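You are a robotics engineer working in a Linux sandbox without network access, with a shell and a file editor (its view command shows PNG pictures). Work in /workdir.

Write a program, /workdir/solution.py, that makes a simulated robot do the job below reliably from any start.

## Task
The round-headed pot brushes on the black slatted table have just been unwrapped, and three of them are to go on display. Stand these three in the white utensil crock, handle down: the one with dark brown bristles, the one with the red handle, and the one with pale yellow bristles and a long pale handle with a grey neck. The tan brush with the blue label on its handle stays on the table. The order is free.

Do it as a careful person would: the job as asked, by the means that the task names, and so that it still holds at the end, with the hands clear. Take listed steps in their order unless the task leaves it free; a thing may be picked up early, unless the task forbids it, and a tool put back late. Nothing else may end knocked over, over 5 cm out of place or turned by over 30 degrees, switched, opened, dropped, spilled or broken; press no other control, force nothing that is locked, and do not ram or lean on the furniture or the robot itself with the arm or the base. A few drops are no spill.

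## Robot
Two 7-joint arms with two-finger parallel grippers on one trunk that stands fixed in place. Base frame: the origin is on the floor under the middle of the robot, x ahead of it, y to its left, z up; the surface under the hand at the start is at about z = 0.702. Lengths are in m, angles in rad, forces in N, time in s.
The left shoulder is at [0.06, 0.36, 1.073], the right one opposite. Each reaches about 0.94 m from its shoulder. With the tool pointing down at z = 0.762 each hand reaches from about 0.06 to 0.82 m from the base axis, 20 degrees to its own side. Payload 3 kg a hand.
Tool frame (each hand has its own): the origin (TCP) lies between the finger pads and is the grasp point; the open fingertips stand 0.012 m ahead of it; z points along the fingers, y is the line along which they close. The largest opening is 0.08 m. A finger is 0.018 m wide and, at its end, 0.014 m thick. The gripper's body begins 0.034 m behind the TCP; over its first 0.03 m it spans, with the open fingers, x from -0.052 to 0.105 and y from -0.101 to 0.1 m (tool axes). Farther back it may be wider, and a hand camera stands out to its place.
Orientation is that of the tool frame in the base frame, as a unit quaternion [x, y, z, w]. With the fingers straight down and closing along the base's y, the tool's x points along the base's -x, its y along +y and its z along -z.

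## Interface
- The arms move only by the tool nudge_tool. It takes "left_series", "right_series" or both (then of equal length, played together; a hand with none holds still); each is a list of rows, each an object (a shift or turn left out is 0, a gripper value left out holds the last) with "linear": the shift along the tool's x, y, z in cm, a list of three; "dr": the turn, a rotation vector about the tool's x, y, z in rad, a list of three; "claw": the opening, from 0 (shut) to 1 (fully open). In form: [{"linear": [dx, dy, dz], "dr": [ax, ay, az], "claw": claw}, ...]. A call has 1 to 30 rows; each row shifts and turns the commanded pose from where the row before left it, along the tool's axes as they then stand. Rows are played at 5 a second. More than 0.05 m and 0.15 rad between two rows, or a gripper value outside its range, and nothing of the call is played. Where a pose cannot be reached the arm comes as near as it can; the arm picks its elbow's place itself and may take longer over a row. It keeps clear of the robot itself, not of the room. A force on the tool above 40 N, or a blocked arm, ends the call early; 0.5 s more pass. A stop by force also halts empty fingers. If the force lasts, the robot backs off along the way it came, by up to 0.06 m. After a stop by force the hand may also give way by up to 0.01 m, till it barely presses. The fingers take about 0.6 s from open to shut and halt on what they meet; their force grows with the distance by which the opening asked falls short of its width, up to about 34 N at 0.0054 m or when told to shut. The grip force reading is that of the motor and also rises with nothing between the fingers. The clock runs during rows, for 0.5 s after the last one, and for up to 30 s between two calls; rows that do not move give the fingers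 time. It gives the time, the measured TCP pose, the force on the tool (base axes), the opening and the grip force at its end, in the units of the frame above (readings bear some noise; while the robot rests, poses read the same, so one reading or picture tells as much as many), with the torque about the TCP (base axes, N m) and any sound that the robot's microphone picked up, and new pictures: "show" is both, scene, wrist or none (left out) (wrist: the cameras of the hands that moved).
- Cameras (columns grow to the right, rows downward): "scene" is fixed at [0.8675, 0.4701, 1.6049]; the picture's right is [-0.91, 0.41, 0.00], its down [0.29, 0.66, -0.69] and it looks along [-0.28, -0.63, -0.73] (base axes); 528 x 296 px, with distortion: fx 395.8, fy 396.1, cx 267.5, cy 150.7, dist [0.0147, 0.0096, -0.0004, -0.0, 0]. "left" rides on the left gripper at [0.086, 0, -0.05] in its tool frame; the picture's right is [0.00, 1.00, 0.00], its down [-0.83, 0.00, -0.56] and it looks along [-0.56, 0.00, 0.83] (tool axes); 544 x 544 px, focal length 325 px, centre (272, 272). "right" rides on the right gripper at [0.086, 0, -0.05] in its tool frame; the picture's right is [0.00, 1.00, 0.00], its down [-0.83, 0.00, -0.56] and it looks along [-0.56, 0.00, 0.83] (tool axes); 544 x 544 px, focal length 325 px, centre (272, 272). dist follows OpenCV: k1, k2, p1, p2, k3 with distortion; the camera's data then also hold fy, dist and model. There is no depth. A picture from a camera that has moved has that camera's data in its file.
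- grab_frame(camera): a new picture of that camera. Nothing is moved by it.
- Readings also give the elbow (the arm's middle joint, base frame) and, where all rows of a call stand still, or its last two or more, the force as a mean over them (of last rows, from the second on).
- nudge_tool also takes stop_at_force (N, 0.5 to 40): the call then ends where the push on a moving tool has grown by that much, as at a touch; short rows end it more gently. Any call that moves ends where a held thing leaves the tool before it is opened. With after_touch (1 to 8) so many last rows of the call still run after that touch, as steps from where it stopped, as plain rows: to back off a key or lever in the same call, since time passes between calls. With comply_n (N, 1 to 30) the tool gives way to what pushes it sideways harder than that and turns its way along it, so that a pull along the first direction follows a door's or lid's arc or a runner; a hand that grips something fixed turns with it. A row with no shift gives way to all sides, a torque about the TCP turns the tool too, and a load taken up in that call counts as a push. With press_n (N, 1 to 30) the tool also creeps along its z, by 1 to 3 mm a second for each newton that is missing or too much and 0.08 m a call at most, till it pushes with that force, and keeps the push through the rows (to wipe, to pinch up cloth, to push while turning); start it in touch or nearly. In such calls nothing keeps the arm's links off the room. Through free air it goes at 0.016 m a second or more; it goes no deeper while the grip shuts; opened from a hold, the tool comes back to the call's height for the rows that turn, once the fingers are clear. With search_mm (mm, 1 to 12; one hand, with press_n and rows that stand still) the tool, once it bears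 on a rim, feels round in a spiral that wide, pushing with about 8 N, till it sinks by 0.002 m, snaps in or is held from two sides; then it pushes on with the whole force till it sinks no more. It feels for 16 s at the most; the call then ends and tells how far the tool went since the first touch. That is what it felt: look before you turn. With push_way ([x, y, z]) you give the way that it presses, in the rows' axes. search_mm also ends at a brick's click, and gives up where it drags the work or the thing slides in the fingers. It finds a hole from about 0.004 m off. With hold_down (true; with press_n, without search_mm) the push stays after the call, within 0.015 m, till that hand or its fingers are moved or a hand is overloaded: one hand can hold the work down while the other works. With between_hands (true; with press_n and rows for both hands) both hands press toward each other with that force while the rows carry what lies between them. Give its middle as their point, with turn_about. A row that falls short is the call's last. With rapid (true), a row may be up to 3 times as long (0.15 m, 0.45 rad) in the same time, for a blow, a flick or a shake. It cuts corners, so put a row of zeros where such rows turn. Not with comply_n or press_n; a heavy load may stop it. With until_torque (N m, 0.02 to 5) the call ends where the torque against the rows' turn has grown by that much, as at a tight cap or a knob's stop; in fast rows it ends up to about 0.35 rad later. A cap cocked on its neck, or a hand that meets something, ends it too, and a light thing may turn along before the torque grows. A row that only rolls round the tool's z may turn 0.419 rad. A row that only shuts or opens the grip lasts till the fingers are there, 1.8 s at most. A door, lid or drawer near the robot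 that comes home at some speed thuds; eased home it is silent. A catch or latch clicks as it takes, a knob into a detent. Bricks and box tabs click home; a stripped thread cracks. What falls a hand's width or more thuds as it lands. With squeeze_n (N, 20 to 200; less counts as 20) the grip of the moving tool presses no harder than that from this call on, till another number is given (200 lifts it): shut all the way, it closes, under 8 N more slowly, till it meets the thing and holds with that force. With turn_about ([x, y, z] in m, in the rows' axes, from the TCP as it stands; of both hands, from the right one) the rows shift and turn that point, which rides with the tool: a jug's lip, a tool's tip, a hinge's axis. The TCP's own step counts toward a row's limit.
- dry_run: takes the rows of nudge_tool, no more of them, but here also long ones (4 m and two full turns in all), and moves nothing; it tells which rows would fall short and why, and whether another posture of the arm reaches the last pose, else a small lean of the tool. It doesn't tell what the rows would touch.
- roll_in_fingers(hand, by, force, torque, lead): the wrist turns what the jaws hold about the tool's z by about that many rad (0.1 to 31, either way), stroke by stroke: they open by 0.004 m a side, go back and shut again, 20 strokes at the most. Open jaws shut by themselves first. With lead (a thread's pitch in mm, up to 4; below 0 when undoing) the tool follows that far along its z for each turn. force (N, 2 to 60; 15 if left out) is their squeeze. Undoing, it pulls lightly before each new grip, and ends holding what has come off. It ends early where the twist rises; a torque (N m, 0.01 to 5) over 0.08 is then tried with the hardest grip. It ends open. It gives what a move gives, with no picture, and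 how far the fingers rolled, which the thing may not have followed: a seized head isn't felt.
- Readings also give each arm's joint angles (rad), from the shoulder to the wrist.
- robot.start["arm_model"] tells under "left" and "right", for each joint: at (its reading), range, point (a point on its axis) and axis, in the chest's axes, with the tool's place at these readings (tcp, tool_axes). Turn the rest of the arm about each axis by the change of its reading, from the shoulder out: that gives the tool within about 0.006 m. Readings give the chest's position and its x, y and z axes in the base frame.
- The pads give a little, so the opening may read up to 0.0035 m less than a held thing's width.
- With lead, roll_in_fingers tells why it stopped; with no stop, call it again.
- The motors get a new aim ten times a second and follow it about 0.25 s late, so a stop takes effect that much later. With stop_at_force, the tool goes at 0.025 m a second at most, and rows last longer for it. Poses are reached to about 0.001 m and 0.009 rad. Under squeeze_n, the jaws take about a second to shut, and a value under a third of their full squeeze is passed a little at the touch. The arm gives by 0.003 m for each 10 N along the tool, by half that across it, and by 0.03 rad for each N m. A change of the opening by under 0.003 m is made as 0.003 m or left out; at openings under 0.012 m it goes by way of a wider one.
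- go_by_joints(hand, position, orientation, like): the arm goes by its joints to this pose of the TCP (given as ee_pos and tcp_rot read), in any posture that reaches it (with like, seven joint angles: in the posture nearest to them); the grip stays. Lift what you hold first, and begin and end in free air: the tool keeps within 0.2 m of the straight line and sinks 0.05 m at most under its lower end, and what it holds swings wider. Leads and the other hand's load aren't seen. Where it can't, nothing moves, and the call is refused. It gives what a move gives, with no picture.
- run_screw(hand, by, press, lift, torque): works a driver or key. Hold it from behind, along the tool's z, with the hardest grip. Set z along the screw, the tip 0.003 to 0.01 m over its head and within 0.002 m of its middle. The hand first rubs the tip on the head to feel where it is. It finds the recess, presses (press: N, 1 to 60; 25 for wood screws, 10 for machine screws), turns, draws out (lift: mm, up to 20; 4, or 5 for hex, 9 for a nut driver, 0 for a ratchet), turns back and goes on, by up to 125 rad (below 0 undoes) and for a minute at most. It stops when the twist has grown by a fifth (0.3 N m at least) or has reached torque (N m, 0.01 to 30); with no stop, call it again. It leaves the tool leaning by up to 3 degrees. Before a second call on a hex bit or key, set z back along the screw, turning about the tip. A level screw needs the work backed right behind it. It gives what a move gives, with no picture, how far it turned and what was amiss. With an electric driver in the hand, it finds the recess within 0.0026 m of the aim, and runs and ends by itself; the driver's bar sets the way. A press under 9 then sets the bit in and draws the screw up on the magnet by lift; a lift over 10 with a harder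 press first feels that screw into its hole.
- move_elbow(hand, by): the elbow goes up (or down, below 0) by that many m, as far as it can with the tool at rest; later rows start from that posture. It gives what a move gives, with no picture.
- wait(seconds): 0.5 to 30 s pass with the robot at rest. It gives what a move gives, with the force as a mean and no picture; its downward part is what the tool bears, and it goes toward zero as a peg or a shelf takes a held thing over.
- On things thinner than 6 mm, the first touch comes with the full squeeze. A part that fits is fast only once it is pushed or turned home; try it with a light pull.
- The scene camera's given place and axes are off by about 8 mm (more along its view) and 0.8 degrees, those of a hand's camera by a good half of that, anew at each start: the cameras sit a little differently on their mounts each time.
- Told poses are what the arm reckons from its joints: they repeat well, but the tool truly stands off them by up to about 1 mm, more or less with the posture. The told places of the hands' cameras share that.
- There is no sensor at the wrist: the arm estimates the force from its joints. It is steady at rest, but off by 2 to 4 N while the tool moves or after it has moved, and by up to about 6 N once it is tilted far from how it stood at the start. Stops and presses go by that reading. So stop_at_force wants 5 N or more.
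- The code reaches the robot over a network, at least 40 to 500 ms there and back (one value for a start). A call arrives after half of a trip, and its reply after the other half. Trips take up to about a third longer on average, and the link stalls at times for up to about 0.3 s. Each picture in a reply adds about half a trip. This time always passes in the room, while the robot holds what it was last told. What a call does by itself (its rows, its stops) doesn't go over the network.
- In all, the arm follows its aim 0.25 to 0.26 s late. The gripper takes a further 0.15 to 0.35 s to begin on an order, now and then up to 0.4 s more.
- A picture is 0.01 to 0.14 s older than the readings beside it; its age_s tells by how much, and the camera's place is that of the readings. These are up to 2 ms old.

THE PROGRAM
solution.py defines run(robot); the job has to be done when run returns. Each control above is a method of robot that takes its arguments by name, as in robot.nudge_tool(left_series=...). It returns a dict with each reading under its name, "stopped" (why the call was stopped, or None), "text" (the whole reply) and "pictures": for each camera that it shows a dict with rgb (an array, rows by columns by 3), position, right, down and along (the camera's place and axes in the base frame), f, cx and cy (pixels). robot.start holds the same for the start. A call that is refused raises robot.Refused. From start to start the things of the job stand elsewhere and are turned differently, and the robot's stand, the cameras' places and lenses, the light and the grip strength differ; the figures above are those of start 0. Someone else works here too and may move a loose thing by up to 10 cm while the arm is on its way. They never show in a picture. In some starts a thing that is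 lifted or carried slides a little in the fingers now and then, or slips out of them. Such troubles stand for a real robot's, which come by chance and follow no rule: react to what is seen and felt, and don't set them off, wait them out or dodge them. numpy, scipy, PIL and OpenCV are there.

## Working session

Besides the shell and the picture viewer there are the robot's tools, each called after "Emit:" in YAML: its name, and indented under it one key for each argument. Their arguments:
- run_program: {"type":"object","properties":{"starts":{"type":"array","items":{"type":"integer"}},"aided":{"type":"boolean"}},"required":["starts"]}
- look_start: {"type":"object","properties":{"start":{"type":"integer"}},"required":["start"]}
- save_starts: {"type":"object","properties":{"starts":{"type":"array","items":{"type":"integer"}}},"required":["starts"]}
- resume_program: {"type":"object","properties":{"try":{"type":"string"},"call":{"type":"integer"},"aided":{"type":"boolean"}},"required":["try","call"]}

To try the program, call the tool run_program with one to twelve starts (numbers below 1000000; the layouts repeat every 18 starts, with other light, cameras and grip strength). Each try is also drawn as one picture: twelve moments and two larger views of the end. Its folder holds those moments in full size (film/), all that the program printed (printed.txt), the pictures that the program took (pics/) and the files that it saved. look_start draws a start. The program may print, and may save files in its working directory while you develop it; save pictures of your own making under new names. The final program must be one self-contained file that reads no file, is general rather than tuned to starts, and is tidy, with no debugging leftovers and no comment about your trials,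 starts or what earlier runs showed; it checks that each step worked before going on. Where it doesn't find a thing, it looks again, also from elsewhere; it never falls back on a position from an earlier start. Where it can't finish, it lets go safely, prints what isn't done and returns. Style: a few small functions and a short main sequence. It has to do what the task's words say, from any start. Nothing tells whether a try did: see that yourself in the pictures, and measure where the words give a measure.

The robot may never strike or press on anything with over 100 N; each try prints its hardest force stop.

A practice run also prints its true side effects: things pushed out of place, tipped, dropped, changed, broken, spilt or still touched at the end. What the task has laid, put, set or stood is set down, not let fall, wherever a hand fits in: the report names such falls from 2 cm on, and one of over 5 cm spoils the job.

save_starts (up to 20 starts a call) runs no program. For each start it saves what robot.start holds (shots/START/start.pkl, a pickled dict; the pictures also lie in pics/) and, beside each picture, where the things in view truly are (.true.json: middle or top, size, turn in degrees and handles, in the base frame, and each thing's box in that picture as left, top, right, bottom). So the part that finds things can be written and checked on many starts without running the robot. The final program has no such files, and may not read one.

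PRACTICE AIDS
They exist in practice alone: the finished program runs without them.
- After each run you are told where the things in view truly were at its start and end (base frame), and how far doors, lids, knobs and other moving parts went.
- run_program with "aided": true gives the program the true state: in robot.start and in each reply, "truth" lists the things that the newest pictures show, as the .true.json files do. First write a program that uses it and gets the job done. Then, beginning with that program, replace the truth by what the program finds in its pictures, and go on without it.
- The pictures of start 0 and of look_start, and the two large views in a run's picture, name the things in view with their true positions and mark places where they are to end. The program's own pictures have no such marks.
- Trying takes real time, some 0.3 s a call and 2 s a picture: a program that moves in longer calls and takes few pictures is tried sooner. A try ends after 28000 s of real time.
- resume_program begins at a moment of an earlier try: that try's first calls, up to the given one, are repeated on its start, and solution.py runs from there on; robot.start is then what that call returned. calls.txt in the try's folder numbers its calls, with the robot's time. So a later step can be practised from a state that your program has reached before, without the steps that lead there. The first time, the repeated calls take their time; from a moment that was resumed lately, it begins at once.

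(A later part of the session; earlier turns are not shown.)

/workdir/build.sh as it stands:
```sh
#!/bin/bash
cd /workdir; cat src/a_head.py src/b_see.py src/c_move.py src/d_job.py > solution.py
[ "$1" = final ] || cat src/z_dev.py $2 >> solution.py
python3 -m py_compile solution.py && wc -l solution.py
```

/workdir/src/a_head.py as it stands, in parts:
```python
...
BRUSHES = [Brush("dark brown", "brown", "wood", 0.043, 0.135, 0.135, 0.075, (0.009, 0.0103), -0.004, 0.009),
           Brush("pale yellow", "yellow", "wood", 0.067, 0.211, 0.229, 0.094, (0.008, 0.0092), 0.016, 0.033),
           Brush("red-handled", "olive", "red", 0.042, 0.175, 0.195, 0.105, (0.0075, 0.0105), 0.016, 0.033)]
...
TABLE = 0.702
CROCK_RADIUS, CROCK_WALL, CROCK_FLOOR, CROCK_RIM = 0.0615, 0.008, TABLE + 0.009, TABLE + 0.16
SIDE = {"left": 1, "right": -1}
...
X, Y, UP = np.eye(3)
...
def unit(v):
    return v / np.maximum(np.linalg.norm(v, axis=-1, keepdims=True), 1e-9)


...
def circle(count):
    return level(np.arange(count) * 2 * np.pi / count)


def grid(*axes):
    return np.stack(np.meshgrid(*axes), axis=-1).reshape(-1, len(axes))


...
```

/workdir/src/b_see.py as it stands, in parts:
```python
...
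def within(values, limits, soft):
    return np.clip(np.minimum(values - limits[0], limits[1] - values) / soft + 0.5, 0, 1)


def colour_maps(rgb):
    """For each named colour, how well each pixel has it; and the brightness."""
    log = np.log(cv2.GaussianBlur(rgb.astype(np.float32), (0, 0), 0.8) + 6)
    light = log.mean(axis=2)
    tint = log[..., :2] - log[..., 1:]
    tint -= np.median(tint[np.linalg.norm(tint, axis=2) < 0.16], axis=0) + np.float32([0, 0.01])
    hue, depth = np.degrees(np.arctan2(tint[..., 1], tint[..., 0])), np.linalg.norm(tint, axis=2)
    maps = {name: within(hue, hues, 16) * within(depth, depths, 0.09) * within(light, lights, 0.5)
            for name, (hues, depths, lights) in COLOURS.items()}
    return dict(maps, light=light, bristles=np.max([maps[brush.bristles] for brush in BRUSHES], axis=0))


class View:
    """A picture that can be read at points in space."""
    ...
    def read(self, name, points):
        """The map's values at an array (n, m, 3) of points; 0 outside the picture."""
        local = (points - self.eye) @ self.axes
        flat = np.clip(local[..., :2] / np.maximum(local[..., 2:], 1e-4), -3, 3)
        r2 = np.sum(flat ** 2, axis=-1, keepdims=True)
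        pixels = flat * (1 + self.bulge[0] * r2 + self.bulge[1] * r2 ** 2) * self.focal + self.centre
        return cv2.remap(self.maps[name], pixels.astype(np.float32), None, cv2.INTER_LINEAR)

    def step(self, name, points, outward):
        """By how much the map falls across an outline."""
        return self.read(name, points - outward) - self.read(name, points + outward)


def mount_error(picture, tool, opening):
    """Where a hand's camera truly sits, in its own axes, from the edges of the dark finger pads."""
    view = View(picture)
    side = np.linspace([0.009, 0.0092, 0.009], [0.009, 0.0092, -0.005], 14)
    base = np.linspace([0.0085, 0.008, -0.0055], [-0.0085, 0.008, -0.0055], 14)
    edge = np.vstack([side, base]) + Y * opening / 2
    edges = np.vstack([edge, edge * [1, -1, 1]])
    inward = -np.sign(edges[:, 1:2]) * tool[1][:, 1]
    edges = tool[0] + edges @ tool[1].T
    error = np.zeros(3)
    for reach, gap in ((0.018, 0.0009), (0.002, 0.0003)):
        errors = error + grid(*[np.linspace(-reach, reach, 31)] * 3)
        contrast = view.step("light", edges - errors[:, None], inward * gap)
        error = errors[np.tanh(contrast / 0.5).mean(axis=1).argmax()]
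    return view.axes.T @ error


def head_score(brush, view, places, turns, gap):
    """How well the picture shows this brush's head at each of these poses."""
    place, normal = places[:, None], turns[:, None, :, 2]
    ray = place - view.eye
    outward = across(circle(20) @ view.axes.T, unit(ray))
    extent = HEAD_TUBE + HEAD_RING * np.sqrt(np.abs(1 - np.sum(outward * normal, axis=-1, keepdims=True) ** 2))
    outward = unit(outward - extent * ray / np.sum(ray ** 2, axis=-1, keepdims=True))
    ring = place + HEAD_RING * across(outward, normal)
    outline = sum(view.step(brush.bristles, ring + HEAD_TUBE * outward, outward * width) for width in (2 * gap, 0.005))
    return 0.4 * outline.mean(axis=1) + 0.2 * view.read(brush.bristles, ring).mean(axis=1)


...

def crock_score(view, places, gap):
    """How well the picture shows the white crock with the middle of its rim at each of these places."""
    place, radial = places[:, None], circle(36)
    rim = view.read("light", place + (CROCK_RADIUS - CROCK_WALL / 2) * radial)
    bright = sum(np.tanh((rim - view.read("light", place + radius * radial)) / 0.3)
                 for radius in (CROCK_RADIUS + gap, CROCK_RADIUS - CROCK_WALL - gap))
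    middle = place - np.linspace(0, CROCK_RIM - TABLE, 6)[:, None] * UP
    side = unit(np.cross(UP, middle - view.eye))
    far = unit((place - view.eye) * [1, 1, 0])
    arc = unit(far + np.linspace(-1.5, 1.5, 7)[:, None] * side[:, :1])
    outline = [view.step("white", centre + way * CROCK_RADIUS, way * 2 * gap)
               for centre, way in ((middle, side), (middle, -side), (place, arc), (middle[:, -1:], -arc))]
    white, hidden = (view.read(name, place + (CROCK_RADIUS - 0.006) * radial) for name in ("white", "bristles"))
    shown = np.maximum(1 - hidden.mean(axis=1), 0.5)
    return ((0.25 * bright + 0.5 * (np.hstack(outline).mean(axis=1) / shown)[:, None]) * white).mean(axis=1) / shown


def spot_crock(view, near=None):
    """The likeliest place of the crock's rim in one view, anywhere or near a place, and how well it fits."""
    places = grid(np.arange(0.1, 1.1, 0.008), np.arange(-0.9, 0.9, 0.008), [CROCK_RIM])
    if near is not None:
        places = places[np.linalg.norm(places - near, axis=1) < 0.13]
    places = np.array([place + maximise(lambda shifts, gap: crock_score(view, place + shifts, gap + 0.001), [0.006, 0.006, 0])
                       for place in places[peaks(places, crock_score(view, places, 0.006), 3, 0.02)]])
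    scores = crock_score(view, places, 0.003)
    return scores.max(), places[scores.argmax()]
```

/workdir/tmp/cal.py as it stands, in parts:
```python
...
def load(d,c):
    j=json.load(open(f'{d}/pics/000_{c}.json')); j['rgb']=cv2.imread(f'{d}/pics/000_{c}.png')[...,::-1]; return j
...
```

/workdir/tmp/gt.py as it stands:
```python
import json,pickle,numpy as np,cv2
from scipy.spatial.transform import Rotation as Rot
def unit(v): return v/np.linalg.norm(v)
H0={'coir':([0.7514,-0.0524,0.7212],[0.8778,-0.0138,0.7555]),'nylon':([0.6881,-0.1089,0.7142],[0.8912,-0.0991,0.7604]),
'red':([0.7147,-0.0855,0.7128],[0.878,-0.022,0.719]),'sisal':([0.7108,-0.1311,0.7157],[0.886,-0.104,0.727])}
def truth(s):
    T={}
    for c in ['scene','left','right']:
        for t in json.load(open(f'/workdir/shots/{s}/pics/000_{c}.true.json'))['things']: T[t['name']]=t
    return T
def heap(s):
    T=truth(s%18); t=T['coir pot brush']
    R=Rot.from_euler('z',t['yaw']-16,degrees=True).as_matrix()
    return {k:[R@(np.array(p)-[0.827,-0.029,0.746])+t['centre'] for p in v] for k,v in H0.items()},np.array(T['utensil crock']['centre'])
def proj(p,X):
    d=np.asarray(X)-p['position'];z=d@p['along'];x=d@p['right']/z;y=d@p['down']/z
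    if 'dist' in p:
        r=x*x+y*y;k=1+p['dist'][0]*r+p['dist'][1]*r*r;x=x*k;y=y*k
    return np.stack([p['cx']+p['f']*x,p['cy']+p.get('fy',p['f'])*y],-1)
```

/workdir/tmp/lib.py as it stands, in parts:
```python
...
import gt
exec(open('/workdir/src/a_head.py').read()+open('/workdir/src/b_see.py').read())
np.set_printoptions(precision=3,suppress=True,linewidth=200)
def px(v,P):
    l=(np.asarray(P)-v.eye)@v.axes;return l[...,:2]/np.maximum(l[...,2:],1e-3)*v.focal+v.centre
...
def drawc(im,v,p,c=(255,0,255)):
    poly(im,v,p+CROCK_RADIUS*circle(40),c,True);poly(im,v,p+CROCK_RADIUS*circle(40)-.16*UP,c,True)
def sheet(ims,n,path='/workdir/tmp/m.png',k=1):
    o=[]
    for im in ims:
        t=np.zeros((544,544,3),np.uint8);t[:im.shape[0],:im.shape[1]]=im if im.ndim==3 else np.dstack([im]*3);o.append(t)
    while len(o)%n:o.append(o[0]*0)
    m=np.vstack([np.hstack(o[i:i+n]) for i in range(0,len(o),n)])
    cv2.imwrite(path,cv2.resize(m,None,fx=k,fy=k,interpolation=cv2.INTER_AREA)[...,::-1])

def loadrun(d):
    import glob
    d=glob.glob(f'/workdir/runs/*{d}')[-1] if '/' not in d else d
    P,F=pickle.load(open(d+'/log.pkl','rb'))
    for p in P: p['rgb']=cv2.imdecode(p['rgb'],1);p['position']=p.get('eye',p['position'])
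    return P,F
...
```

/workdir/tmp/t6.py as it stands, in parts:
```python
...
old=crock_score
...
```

```bash
cd /workdir/tmp && python3 -c "
import pickle,numpy as np
np.set_printoptions(precision=2,suppress=True)
R,sc,N=pickle.load(open('r7.pkl','rb'))
for r,s,n in zip(R,sc,N):
    if s or r[3,2]>5 or r[3,0]<.46: print(n,'scene' if s else '',r[0],r[3])
"; cd ..; for s in 198 200 213; do echo $s; grep -E "ERR" runs/007_start$s/log.txt | sed 's/\[[^]]*\] \[[^]]*\] \[[^]]*\] ERR/ERR/' | cut -c1-100 | tr '\n' ';' | sed 's/  */ /g'; echo; done
```

```text
180:0 scene [ 0.5   0.19 11.89] [ 0.51  0.17 12.37]
180:11  [0.24 0.17 3.11] [0.45 0.18 3.53]
181:0 scene [ 0.33  0.2  20.25] [ 0.36  0.21 20.32]
181:40  [0.42 0.2  1.82] [0.41 0.25 1.2 ]
181:42  [0.16 0.22 1.47] [0.42 0.14 3.15]
181:46 scene [ 0.26  0.19 21.35] [ 0.38  0.2  21.61]
182:0 scene [0.51 0.26 9.89] [0.45 0.2  9.18]
182:21  [0.35 0.21 5.16] [0.51 0.22 5.36]
198:0 scene [ 0.6   0.61 42.7 ] [ 0.61  0.62 43.12]
198:11  [0.31 0.17 3.02] [0.46 0.23 3.17]
199:0 scene [ 0.04  0.27 12.47] [ 0.22  0.17 32.33]
199:19  [0.36 0.23 3.76] [0.45 0.19 3.7 ]
199:29 scene [ 0.06  0.22 10.43] [ 0.05  0.14 12.43]
200:0 scene [0.6  0.2  4.34] [0.6  0.19 4.08]
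200:1  [0.62 0.21 8.54] [0.65 0.13 8.87]
200:9  [ 0.71  0.21 10.22] [ 0.74  0.18 10.16]
200:10  [0.43 0.16 9.69] [0.5  0.18 9.77]
200:11  [0.28 0.14 8.7 ] [ 0.38  0.18 14.07]
200:12  [0.64 0.21 9.16] [0.7  0.15 9.35]
200:20  [ 0.73  0.15 10.13] [ 0.8   0.22 10.21]
200:21  [ 0.48  0.25 12.26] [ 0.62  0.19 12.22]
200:22  [ 0.53  0.21 11.53] [ 0.6   0.16 11.62]
200:23  [ 0.46  0.2  13.29] [ 0.71  0.15 10.07]
200:31  [ 0.39  0.22 12.35] [ 0.78  0.16 11.15]
200:32  [ 0.32  0.22 11.9 ] [ 0.65  0.14 11.54]
200:33  [ 0.26  0.18 11.82] [ 0.53  0.18 12.45]
200:34  [ 0.36  0.2  13.7 ] [ 0.67  0.17 12.48]
202:0 scene [ 0.7   0.19 10.21] [0.65 0.15 9.45]
203:0 scene [0.58 0.24 5.12] [0.5  0.15 3.77]
203:37  [0.36 0.21 0.34] [0.45 0.16 2.12]
203:80 scene [0.56 0.25 3.77] [0.48 0.18 2.51]
213:0 scene [0.15 0.23 7.27] [0.13 0.22 9.16]
213:1  [0.   0.19 7.3 ] [0.   0.15 2.72]
198
 crock q 0.61 [ 0.513 -0.029 0.862] ERR [37. 22.]; crock q 0.65 [ 0.474 -0.05 0.862] ERR [-2. 1.]; spot dark brown q 0.76 ERR [ 25 7 -15]; spot dark brown q 0.89 ERR [ 2 3 -4]; fit dark brown q [0.84 0.94 0.93 0.89] ERR [ 0 2 -3]; fit dark brown q [0.45 1. 0.94 0.89 0.73] ERR [ 1 1 -3]; fit dark brown q [0.99 0. 0.65 0.5 ] ERR [-2 1 -1]; crock q 0.59 [ 0.474 -0.051 0.862] ERR [-2. -0.]; fit dark brown q [0.91 0.29 0.6 ] ERR [-3 1 0]; fit dark brown q [0.89 0.24 0.57] ERR [-1 -1 0]; crock q 0.55 [ 0.473 -0.05 0.862] ERR [-3. 1.]; fit dark brown q [0.86 0.14 0.5 ] ERR [-3 1 1]; crock q 0.45 [ 0.473 -0.051 0.862] ERR [-3. 0.]; crock q 0.59 [ 0.474 -0.051 0.862] ERR [-2. -0.]; standing dark brown q 0.99 ERR [ 0 1 -4]; spot pale yellow q 0.76 ERR [ 26 16 -12]; spot pale yellow q 0.82 ERR [0 1 1]; fit pale yellow q [0.82 0.93 0.84 0.88] ERR [-1 1 -1]; fit pale yellow q [0.62 0.73 0.83 0.88 0.67] ERR [ 0 1 -1]; fit pale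 yellow q [ 0.77 -0.03 0.67 0.37] ERR [-2 1 -1]; crock q 0.77 [ 0.477 -0.052 0.862] ERR [ 1. -1.]; standing dark brown q 0.92 ERR [-4 0 -4]; fit pale yellow q [0.97 0.73 0.85] ERR [-2 1 0]; fit pale yellow q [0.98 0.75 0.87] ERR [0 1 0]; crock q 0.61 [ 0.476 -0.051 0.862] ERR [-0. -0.]; fit pale yellow q [0.97 0.73 0.85] ERR [0 1 0]; crock q 0.60 [ 0.476 -0.051 0.862] ERR [ 0. -0.]; crock q 0.54 [ 0.474 -0.05 0.862] ERR [-2. 1.]; standing dark brown q 0.98 ERR [-1 1 0]; standing pale yellow q 0.85 ERR [-2 -2 -8]; spot red-handled q 0.41 ERR [32 5 -2]; spot red-handled q 0.81 ERR [-1 1 7]; fit red-handled q [0.84 0.86 0.89 0.85] ERR [1 1 2]; fit red-handled q [0.88 1. 0.87 0.81 0.94] ERR [1 0 0]; fit red-handled q [0.82 0. 0.73 0.41] ERR [-2 1 -1]; crock q 0.90 [ 0.473 -0.052 0.862] ERR [-3. -1.]; standing dark brown q 0.52 ERR [ -5 10 -12]; standing pale yellow q 0.86 ERR [-6 -2 -4]; fit red-handled q [0.95 0.65 0.8 ] ERR [-3 -1 1]; fit red-handled q [0.96 0.6 0.78] ERR [-3 -1 -1]; crock q 0.67 [ 0.475 -0.053 0.862] ERR [-1. -2.]; fit red-handled q [0.99 0.51 0.75] ERR [-1 -2 0]; crock q 0.45 [ 0.476 -0.052 0.862] ERR [-0. -1.]; crock q 0.65 [ 0.477 -0.055 0.862] ERR [ 1. -4.]; standing dark brown q 0.76 ERR [-12 8 -5]; standing pale yellow q 0.8 ERR [ 1 -1 -8]; standing red-handled q 0.97 ERR [-7 -5 -6];
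200
 crock q 0.60 [ 0.69 -0.187 0.862] ERR [-3. 3.]; crock q 0.62 [ 0.688 -0.197 0.862] ERR [-5. -7.]; spot dark brown q 0.91 ERR [ 5 9 -2]; spot dark brown q 0.94 ERR [0 7 4]; fit dark brown q [0.87 0.97 0.93 0.92] ERR [-2 1 0]; fit dark brown q [0.58 0.97 0.95 0.93 0.77] ERR [-1 0 -1]; fit dark brown q [0.95 0. 0.61 0.48] ERR [ 1 -3 -6]; crock q 0.71 [ 0.688 -0.199 0.862] ERR [-5. -9.]; fit dark brown q [0.92 0.46 0.69] ERR [ 2 -6 -6]; fit dark brown q [0.94 0.34 0.64] ERR [ 3 -7 -6]; crock q 0.60 [ 0.686 -0.197 0.862] ERR [-7. -7.]; fit dark brown q [0.96 0.27 0.62] ERR [ 2 -7 -6]; crock q 0.44 [ 0.687 -0.196 0.862] ERR [-6. -6.]; crock q 0.61 [ 0.687 -0.197 0.862] ERR [-6. -7.]; standing dark brown q 0.99 ERR [ 1 -7 -6]; spot pale yellow q 0.83 ERR [ 4 9 -4]; spot pale yellow q 0.85 ERR [-3 4 0]; fit pale yellow q [0.88 0.97 0.91 0.92] ERR [-4 1 0]; fit pale yellow q [0.59 0.65 0.91 0.92 0.62] ERR [-3 1 -1]; fit pale yellow q [ 0.82 -0.01 0.65 0.41] ERR [ 3 -5 -6]; crock q 0.69 [ 0.687 -0.198 0.862] ERR [-6. -8.]; standing dark brown q 0.98 ERR [ -1 0 -13]; fit pale yellow q [0.97 0.76 0.86] ERR [ 4 -8 -6]; fit pale yellow q [0.99 0.78 0.88] ERR [ 5 -10 -7]; crock q 0.51 [ 0.692 -0.202 0.862] ERR [ -1. -12.]; fit pale yellow q [0.99 0.63 0.81] ERR [ 4 -10 -7]; crock q 0.50 [ 0.693 -0.201 0.862] ERR [ -0. -11.]; crock q 0.65 [ 0.686 -0.198 0.862] ERR [-7. -8.]; standing dark brown q 0.99 ERR [ 3 -7 -5]; standing pale yellow q 0.97 ERR [ 4 -5 -6]; spot red-handled q 0.63 ERR [ 2 -5 15]; spot red-handled q 0.86 ERR [-3 5 6]; fit red-handled q [0.79 0.49 0.86 0.64] ERR [-9 3 12]; fit red-handled q [0.89 1. 0.9 0.67 0.94] ERR [-8 2 8]; fit red-handled q [0.94 0. 0.46 0.47] ERR [ 3 -4 6]; crock q 0.85 [ 0.687 -0.201 0.862] ERR [ -6. -11.]; standing dark brown q 0.81 ERR [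 -4 -8 -10]; standing pale yellow q 0.95 ERR [ 1 -9 -12]; fit red-handled q [0.99 0.7 0.85] ERR [ 2 -6 -5]; fit red-handled q [0.98 0.71 0.85] ERR [ 3 -9 -6]; crock q 0.50 [ 0.687 -0.2 0.862] ERR [ -6. -10.]; fit red-handled q [0.98 0.71 0.85] ERR [ 1 -8 -7]; crock q 0.46 [ 0.688 -0.201 0.862] ERR [ -5. -11.]; crock q 0.73 [ 0.687 -0.202 0.862] ERR [ -6. -12.]; standing dark brown q 0.98 ERR [ 3 -10 -6]; standing pale yellow q 0.94 ERR [ 4 -13 -8]; standing red-handled q 0.94 ERR [ -2 -15 -5];
213
 crock q 0.42 [0.864 0.327 0.862] ERR [569. 496.]; crock q 0.32 [0.754 0.494 0.862] ERR [459. 663.]; crock q 0.58 [ 0.291 -0.168 0.862] ERR [-4. 1.]; spot dark brown q 0.73 ERR [ 1 14 -4]; spot dark brown q 0.92 ERR [-3 3 5]; fit dark brown q [0.87 1. 0.94 0.93] ERR [-2 0 1]; fit dark brown q [0.61 1. 0.96 0.94 0.81] ERR [-1 0 1]; fit dark brown q [0.89 0.05 0.65 0.47] ERR [-3 1 0]; crock q 0.74 [ 0.296 -0.17 0.862] ERR [ 1. -1.]; fit dark brown q [0.94 0.55 0.74] ERR [-7 2 -1]; fit dark brown q [0.93 0.32 0.62] ERR [-7 1 -3]; crock q 0.56 [ 0.297 -0.168 0.862] ERR [2. 1.]; fit dark brown q [0.91 0.33 0.62] ERR [-7 2 -2]; crock q 0.44 [ 0.297 -0.17 0.862] ERR [ 2. -1.]; crock q 0.65 [ 0.292 -0.168 0.862] ERR [-3. 1.]; standing dark brown q 0.98 ERR [-3 -2 2]; spot pale yellow q 0.69 ERR [ 2 15 2]; spot pale yellow q 0.91 ERR [-5 1 5]; fit pale yellow q [0.92 0.97 0.86 0.95] ERR [-3 1 0]; fit pale yellow q [0.62 0.79 0.86 0.94 0.7 ] ERR [-3 1 0]; fit pale yellow q [0.95 0. 0.8 0.48] ERR [-1 0 -1]; crock q 0.65 [ 0.297 -0.169 0.862] ERR [ 2. -0.]; standing dark brown q 0.96 ERR [-3 -2 1]; fit pale yellow q [0.94 0.69 0.81] ERR [-6 1 -1]; fit pale yellow q [0.92 0.88 0.9 ] ERR [-6 -1 0]; crock q 0.50 [ 0.291 -0.169 0.862] ERR [-4. -0.]; fit pale yellow q [0.93 0.85 0.89] ERR [-5 -1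 0]; crock q 0.47 [ 0.292 -0.169 0.862] ERR [-3. -0.]; crock q 0.58 [ 0.292 -0.168 0.862] ERR [-3. 1.]; standing dark brown q 1.0 ERR [-3 1 1]; standing pale yellow q 0.96 ERR [-2 -3 6]; spot red-handled q 0.61 ERR [ 9 15 2]; spot red-handled q 0.78 ERR [-5 1 4]; fit red-handled q [0.83 0.82 0.9 0.83] ERR [-4 0 5]; fit red-handled q [0.73 0.98 0.89 0.85 0.85] ERR [-3 1 3]; fit red-handled q [0.98 0. 0.77 0.49] ERR [-2 -1 -1]; crock q 0.69 [ 0.296 -0.168 0.862] ERR [1. 1.]; standing dark brown q 0.52 ERR [-2 4 1]; standing pale yellow q 0.94 ERR [0 3 1]; fit red-handled q [0.97 0.7 0.83] ERR [-5 0 -1]; fit red-handled q [0.96 0.67 0.82] ERR [-3 0 0]; crock q 0.50 [ 0.293 -0.169 0.862] ERR [-2. -0.]; fit red-handled q [0.95 0.69 0.82] ERR [-4 -1 0]; crock q 0.41 [ 0.293 -0.17 0.862] ERR [-2. -1.]; crock q 0.79 [ 0.29 -0.171 0.862] ERR [-5. -2.]; standing dark brown q 0.71 ERR [-8 1 -1]; standing pale yellow q 0.97 ERR [ 3 -7 10]; standing red-handled q 0.96 ERR [ 5 -3 -7];
```

```bash
cd /workdir/tmp && ls ../runs/007_start200/pics | head -8 && cat ../runs/007_start200/pics/000_right.json | head -30; cat > t8.py <<'EOF'
from lib import *
import json
from PIL import Image
ims=[]
for d,i in (('007_start213',0),('007_start213',1),('007_start199',0)):
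    P,F=loadrun(d);p=P[i];v=View(p);im=p['rgb'].copy();t=next(t for t in p['truth'] if t['name'].startswith('utensil'));drawc(im,v,np.r_[t['centre'][:2],CROCK_RIM]);ims.append(im)
P,F=loadrun('007_start200')
for i in (1,12,3): 
    ims.append(cv2.resize(P[i]['rgb'][272:,:],None,fx=1,fy=1))
sheet(ims,3)
EOF
python3 t8.py
```

```text
000_left.json
000_left.png
000_right.json
000_right.png
000_scene.json
000_scene.png
001_scene.json
001_scene.png
{"position": [0.3998, -0.1771, 1.2231], "right": [-0.0002, 1.0, -0.0008], "down": [0.8269, 0.0006, 0.5624], "along": [0.5624, -0.0006, -0.8269], "f": 325.4, "cx": 272.0, "cy": 272.0, "age_s": 0.085}
```

View /workdir/tmp/m.png

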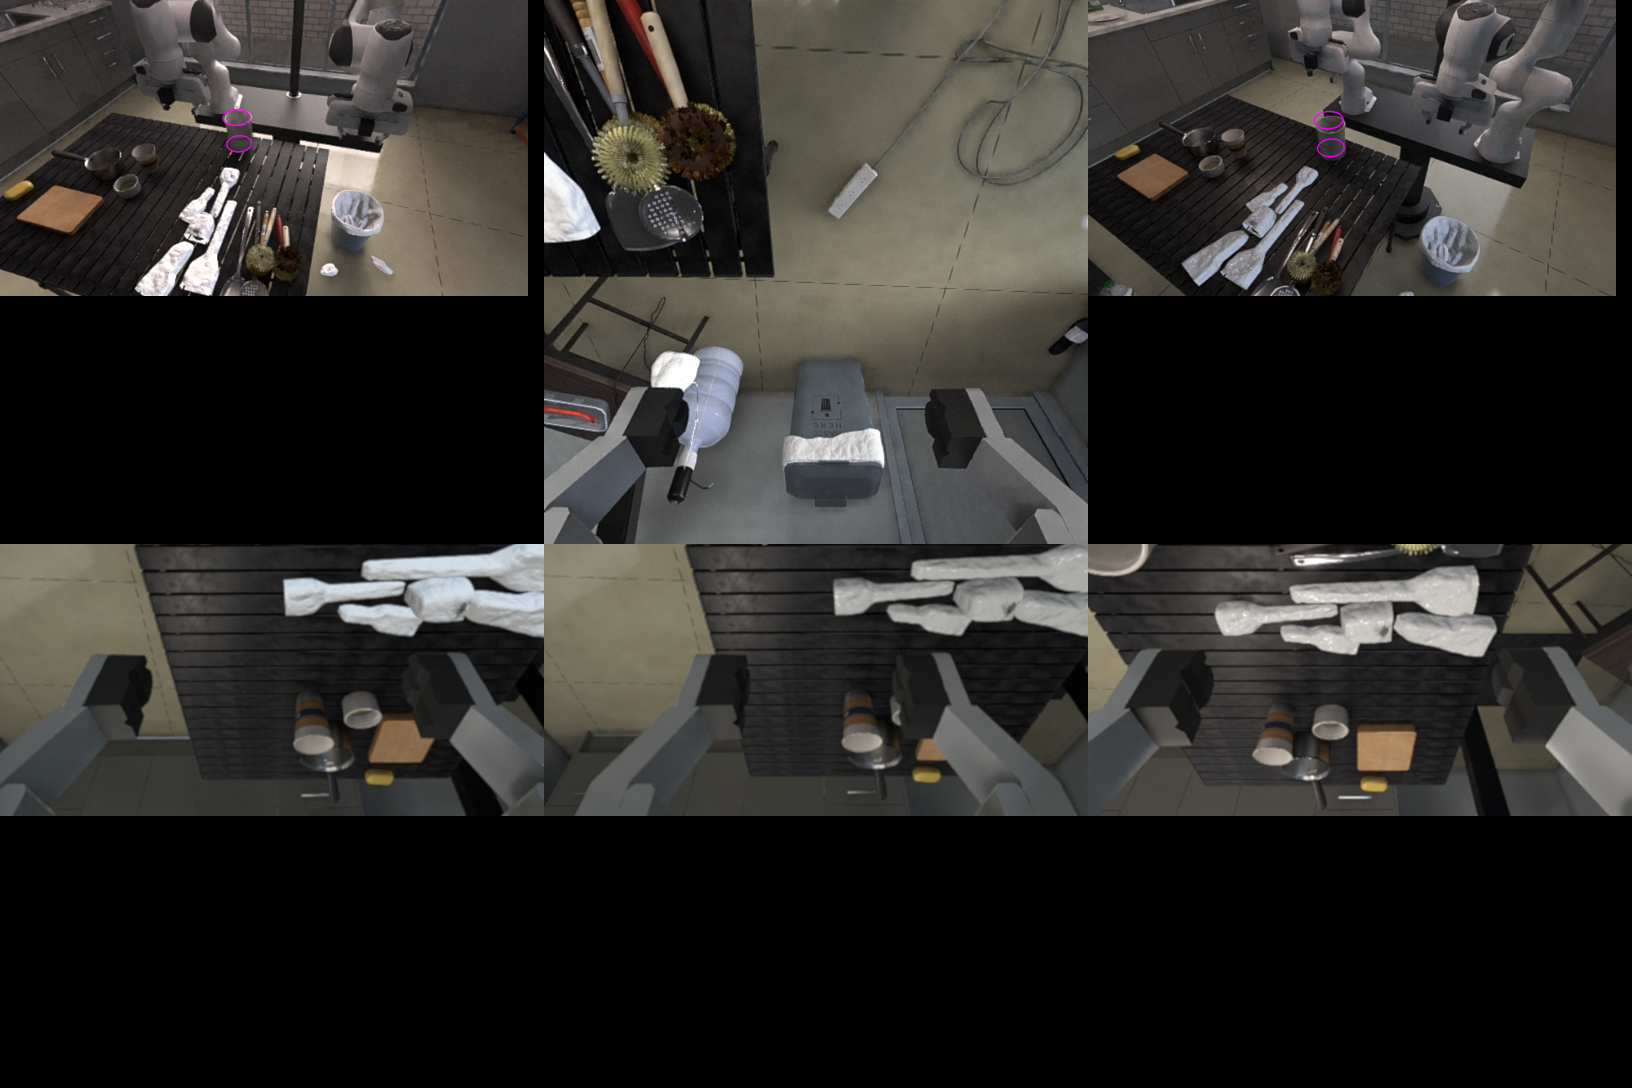

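Emit:
save_starts:
  starts: [198,199,200,202,203,213,180,181,182]

```text
shots/198: start.pkl, pics/000_scene.true.json, pics/000_right.true.json, pics/000_left.true.json
shots/199: start.pkl, pics/000_scene.true.json, pics/000_right.true.json, pics/000_left.true.json
shots/200: start.pkl, pics/000_scene.true.json, pics/000_right.true.json, pics/000_left.true.json
shots/202: start.pkl, pics/000_scene.true.json, pics/000_right.true.json, pics/000_left.true.json
shots/203: start.pkl, pics/000_scene.true.json, pics/000_right.true.json, pics/000_left.true.json
shots/213: start.pkl, pics/000_scene.true.json, pics/000_right.true.json, pics/000_left.true.json
shots/180: start.pkl, pics/000_scene.true.json, pics/000_right.true.json, pics/000_left.true.json
shots/181: start.pkl, pics/000_scene.true.json, pics/000_right.true.json, pics/000_left.true.json
shots/182: start.pkl, pics/000_scene.true.json, pics/000_right.true.json, pics/000_left.true.json
```

```bash
cd /workdir/tmp && cat > t9.py <<'EOF'
from lib import *
ims=[]
for s,h in [(int(a[:-1]),{'l':'left','r':'right'}[a[-1]]) for a in sys.argv[1:]]:
    S=pickle.load(open(f'/workdir/shots/{s}/start.pkl','rb'));p=S['pictures'][h]
    tool=np.array(S[h+'_ee_pos']),Rotation.from_quat(S[h+'_tcp_rot']).as_matrix();w=S[h+'_grip_width']
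    e=mount_error(p,tool,w);print(s,h,e*1000);v=View(p,e)
    side = np.linspace([0.009, 0.0092, 0.009], [0.009, 0.0092, -0.005], 14);base = np.linspace([0.0085, 0.008, -0.0055], [-0.0085, 0.008, -0.0055], 14)
    edge=np.vstack([side,base])+Y*w/2;E=tool[0]+np.vstack([edge,edge*[1,-1,1]])@tool[1].T
    im=cv2.resize(np.clip((p['rgb'][340:520]/255.)**.5*290,0,255).astype(np.uint8),None,fx=3,fy=3,interpolation=cv2.INTER_CUBIC)
    for u in px(v,E): cv2.circle(im,(int(u[0]*3+1),int((u[1]-340)*3+1)),2,(255,0,0),-1)
    ims.append(im)
cv2.imwrite('m.png',np.vstack(ims)[...,::-1])
EOF
python3 t9.py 200r 200l 213l
```

```text
200 right [ -6.269  -5.569 -10.07 ]
200 left [2.669 3.732 9.939]
213 left [ 3.728 -6.067 -7.679]
```

View /workdir/tmp/m.png

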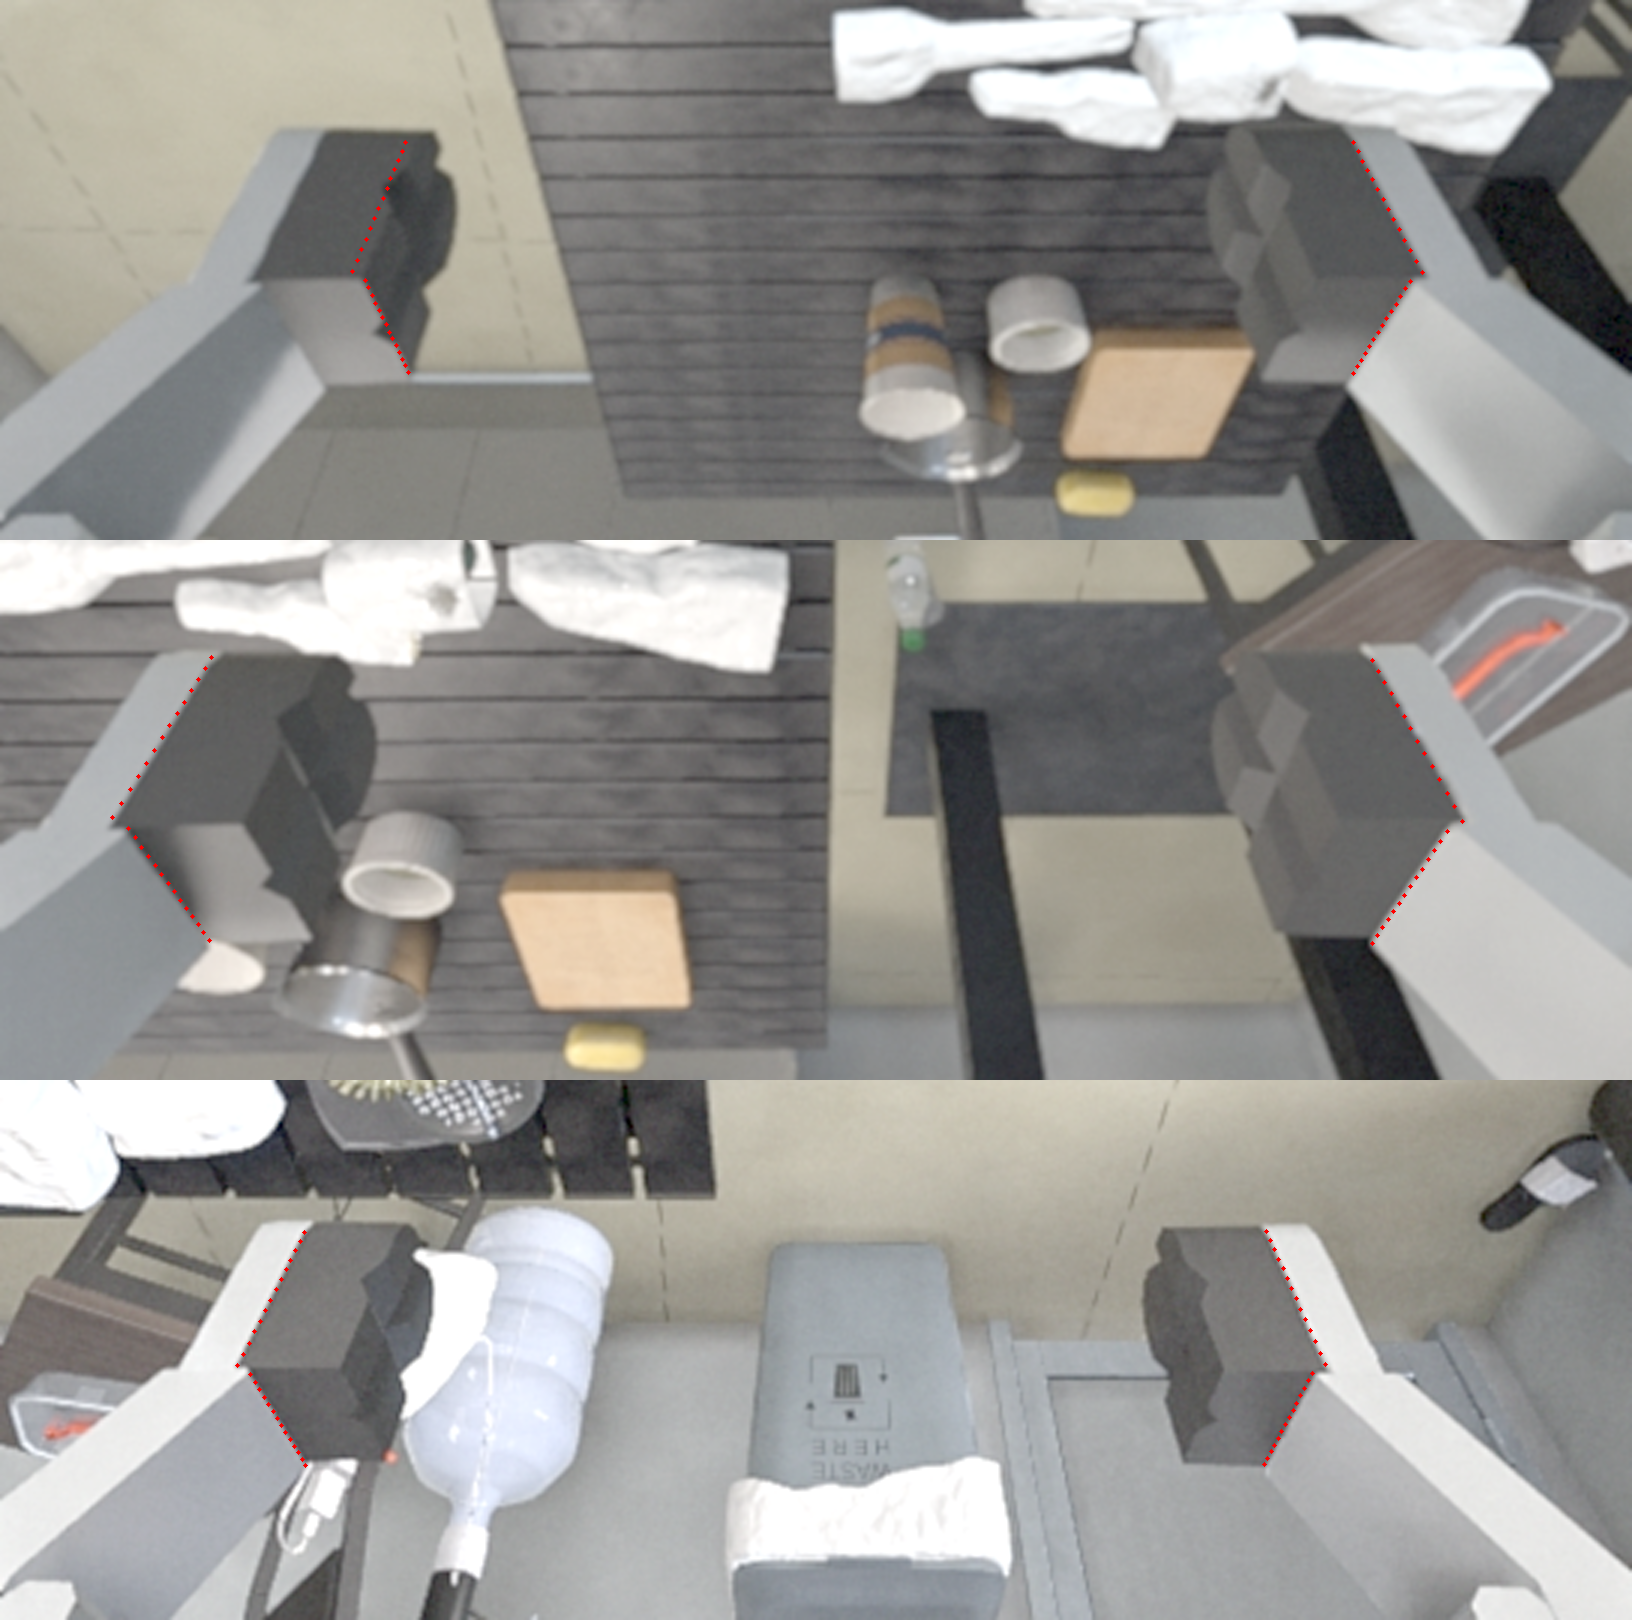

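```bash
cd /workdir && cat > tmp/ed.py <<'EOF'
def sub(path, old, new):
    s=open(path).read(); assert s.count(old)==1,(path,old[:60],s.count(old)); open(path,'w').write(s.replace(old,new))
def between(path, a, b, new):
    s=open(path).read(); i=s.index(a); j=s.index(b,i) if b else len(s); open(path,'w').write(s[:i]+new+s[j:])
A,B,C,D,Z=['/workdir/src/'+f for f in ('a_head.py','b_see.py','c_move.py','d_job.py','z_dev.py')]
EOF
cp src/b_see.py tmp/b_old.py; cd tmp; python3 - <<'EOF'
from ed import *
between(B,'def mount_error','def head_score','''def mount_error(picture, tool, opening):
    """Where a hand's camera truly sits, in its own axes, from the edges of the dark finger pads."""
    view = View(picture)
    edge = Y * opening / 2 + np.vstack([np.linspace([0.009, 0.0092, 0.009], [0.009, 0.0092, -0.005], 12),
                                        np.linspace([0.0085, 0.008, -0.0055], [-0.0085, 0.008, -0.0055], 12)])
    edges = np.vstack([edge, edge * [1, -1, 1]])
    inward, on_top = -np.sign(edges[:, 1:2]) * tool[1][:, 1], edges[:, 0] == 0.009
    edges, error = tool[0] + edges @ tool[1].T, np.zeros(3)
    for reach, gap in ((0.018, 0.0009), (0.002, 0.0003)):
        errors = error + grid(*[np.linspace(-reach, reach, 31)] * 3)
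        contrast = view.step("light", edges - errors[:, None], inward * gap)
        error = errors[np.where(on_top, 2.5 * np.tanh(contrast), np.tanh(np.abs(contrast) / 0.4)).sum(axis=1).argmax()]
    return view.axes.T @ error


''')
sub(B,'''    return dict(maps, light=light, bristles=np.max([maps[brush.bristles] for brush in BRUSHES], axis=0))''',
'''    rough = within(cv2.GaussianBlur(np.abs(light - cv2.GaussianBlur(light, (0, 0), 2)), (0, 0), 3), (0.018, 9), 0.012)
    return dict(maps, light=light, bristles=rough * np.max([maps[brush.bristles] for brush in BRUSHES], axis=0))''')
sub(B,'''    """For each named colour, how well each pixel has it; and the brightness."""''','''    """For each named colour, how well each pixel has it; also the brightness, and where any bristles are."""''')
between(B,'def crock_score','def spot_crock','''def crock_score(view, places, gap):
    """How well the picture shows the white crock with the middle of its rim at each of these places."""
    place, radial = places[:, None], circle(36)
    rim = place + (CROCK_RADIUS - CROCK_WALL / 2) * radial
    white, shown = view.read("white", rim), np.maximum(1 - view.read("bristles", rim).mean(axis=1), 0.5)
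    outer, inner = (np.tanh((view.read("light", rim) - view.read("light", rim + way * radial)) / 0.3)
                    for way in (CROCK_WALL / 2 + gap, -CROCK_WALL / 2 - gap))
    middle = place - np.linspace(0, CROCK_RIM - TABLE, 6)[:, None] * UP
    side = unit(np.cross(UP, middle - view.eye))
    arc = unit(unit((place - view.eye) * [1, 1, 0]) + np.linspace(-1.5, 1.5, 7)[:, None] * side[:, :1])
    outline = np.hstack([view.step("white", centre + way * CROCK_RADIUS, way * 2 * gap)
                         for centre, way in ((middle, side), (middle, -side), (place, arc), (middle[:, -1:], -arc))])
    signs = 0.2 * (outer + inner) + 0.3 * np.minimum(outer, inner) + 0.3 * outline.mean(axis=1, keepdims=True)
    return (signs * white).mean(axis=1) / shown


''')
EOF
cat > t10.py <<'EOF'
from lib import *
import lib,glob,os
O={};exec(open('/workdir/src/a_head.py').read()+open('b_old.py').read(),O)
for d in sorted(glob.glob('/workdir/shots/*'),key=lambda d:int(os.path.basename(d))):
    S=pickle.load(open(d+'/start.pkl','rb'));o=os.path.basename(d)
    for h in SIDE:
        a=(S['pictures'][h],(np.array(S[h+'_ee_pos']),Rotation.from_quat(S[h+'_tcp_rot']).as_matrix()),S[h+'_grip_width'])
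        e,f=mount_error(*a)*1000,O['mount_error'](*a)*1000;o+=f' | {np.round(e,1)} d={np.linalg.norm(e-f):.1f}'
    print(o)
EOF
python3 t10.py
```

```text
0 | [ 0.4 -2.3  5.5] d=0.2 | [ 0.5 -1.2 -6.1] d=0.1
1 | [ 4.  -3.6 -8.5] d=0.1 | [ 0.4 -0.4  4.9] d=0.2
2 | [ -2.5  -7.6 -16.3] d=0.1 | [-3.5 -3.8 -5.5] d=0.2
3 | [ 1.9 -2.   1.2] d=0.1 | [-0.8  5.3 -1.9] d=0.1
4 | [-3.9  0.2  3. ] d=0.0 | [4.5 0.4 0.8] d=0.0
5 | [-4.9 -1.   1.4] d=0.1 | [-3.1 -1.2  2.5] d=0.1
6 | [ 0.8 -2.6 -7.7] d=0.1 | [-3.9  1.2 -6. ] d=0.0
7 | [-1.2 -1.6 -7.7] d=0.0 | [-4.7 -0.4  4.7] d=0.1
8 | [-3.2 -3.1 -1. ] d=0.1 | [-4.3 -2.7  4.6] d=0.0
9 | [ 0.7 -3.7 -2.2] d=0.1 | [3.5 0.7 3.4] d=0.0
10 | [ 0.1 -0.2 -0.9] d=0.1 | [-0.8  3.5 -6.8] d=0.1
11 | [1.2 0.5 4.9] d=0.0 | [ -1.5   2.6 -14.3] d=0.0
12 | [ 2.8  4.5 -1.3] d=0.1 | [-0.1 -2.5 -2.3] d=0.0
13 | [-0.7  1.9 -5.6] d=0.2 | [ 1.3  6.4 -5.6] d=0.1
14 | [-0.5  1.6  5.9] d=0.1 | [ 4.1  1.9 -3.7] d=0.2
15 | [-2.  -3.6 -3.7] d=0.2 | [-1.7 -2.3 -6.3] d=0.1
16 | [ 4.7 -4.   2.1] d=0.1 | [-5.3 -3.8 -6.8] d=0.1
17 | [ 4.5 -0.7 -6.3] d=0.1 | [1.3 4.  2.2] d=0.0
180 | [  1.6   1.1 -15.4] d=0.1 | [5.2 0.6 3.6] d=0.0
181 | [ 2.9  2.1 -9.2] d=0.0 | [-1.1  0.4 -0.4] d=0.2
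182 | [ 1.2 -2.9 -5.5] d=0.0 | [-1.6  2.1 -8.7] d=0.1
198 | [-0.5  2.4 -3. ] d=0.2 | [-0.5  1.5 -4.6] d=0.1
199 | [ 0.8 -2.9 -2.9] d=0.1 | [ 0.4  0.  -5.5] d=0.1
200 | [2.7 3.7 9.9] d=0.0 | [-1.6 -2.  -2.3] d=9.7
202 | [ 0.8 -5.6 -1.9] d=0.1 | [ 1.3 -1.1  2.6] d=0.1
203 | [ 4.  -0.4  3.3] d=0.1 | [-2.5 -2.2 -6. ] d=0.1
213 | [ 3.9 -6.1 -7.7] d=0.1 | [ 0.1 -2.8  7.3] d=0.1
```

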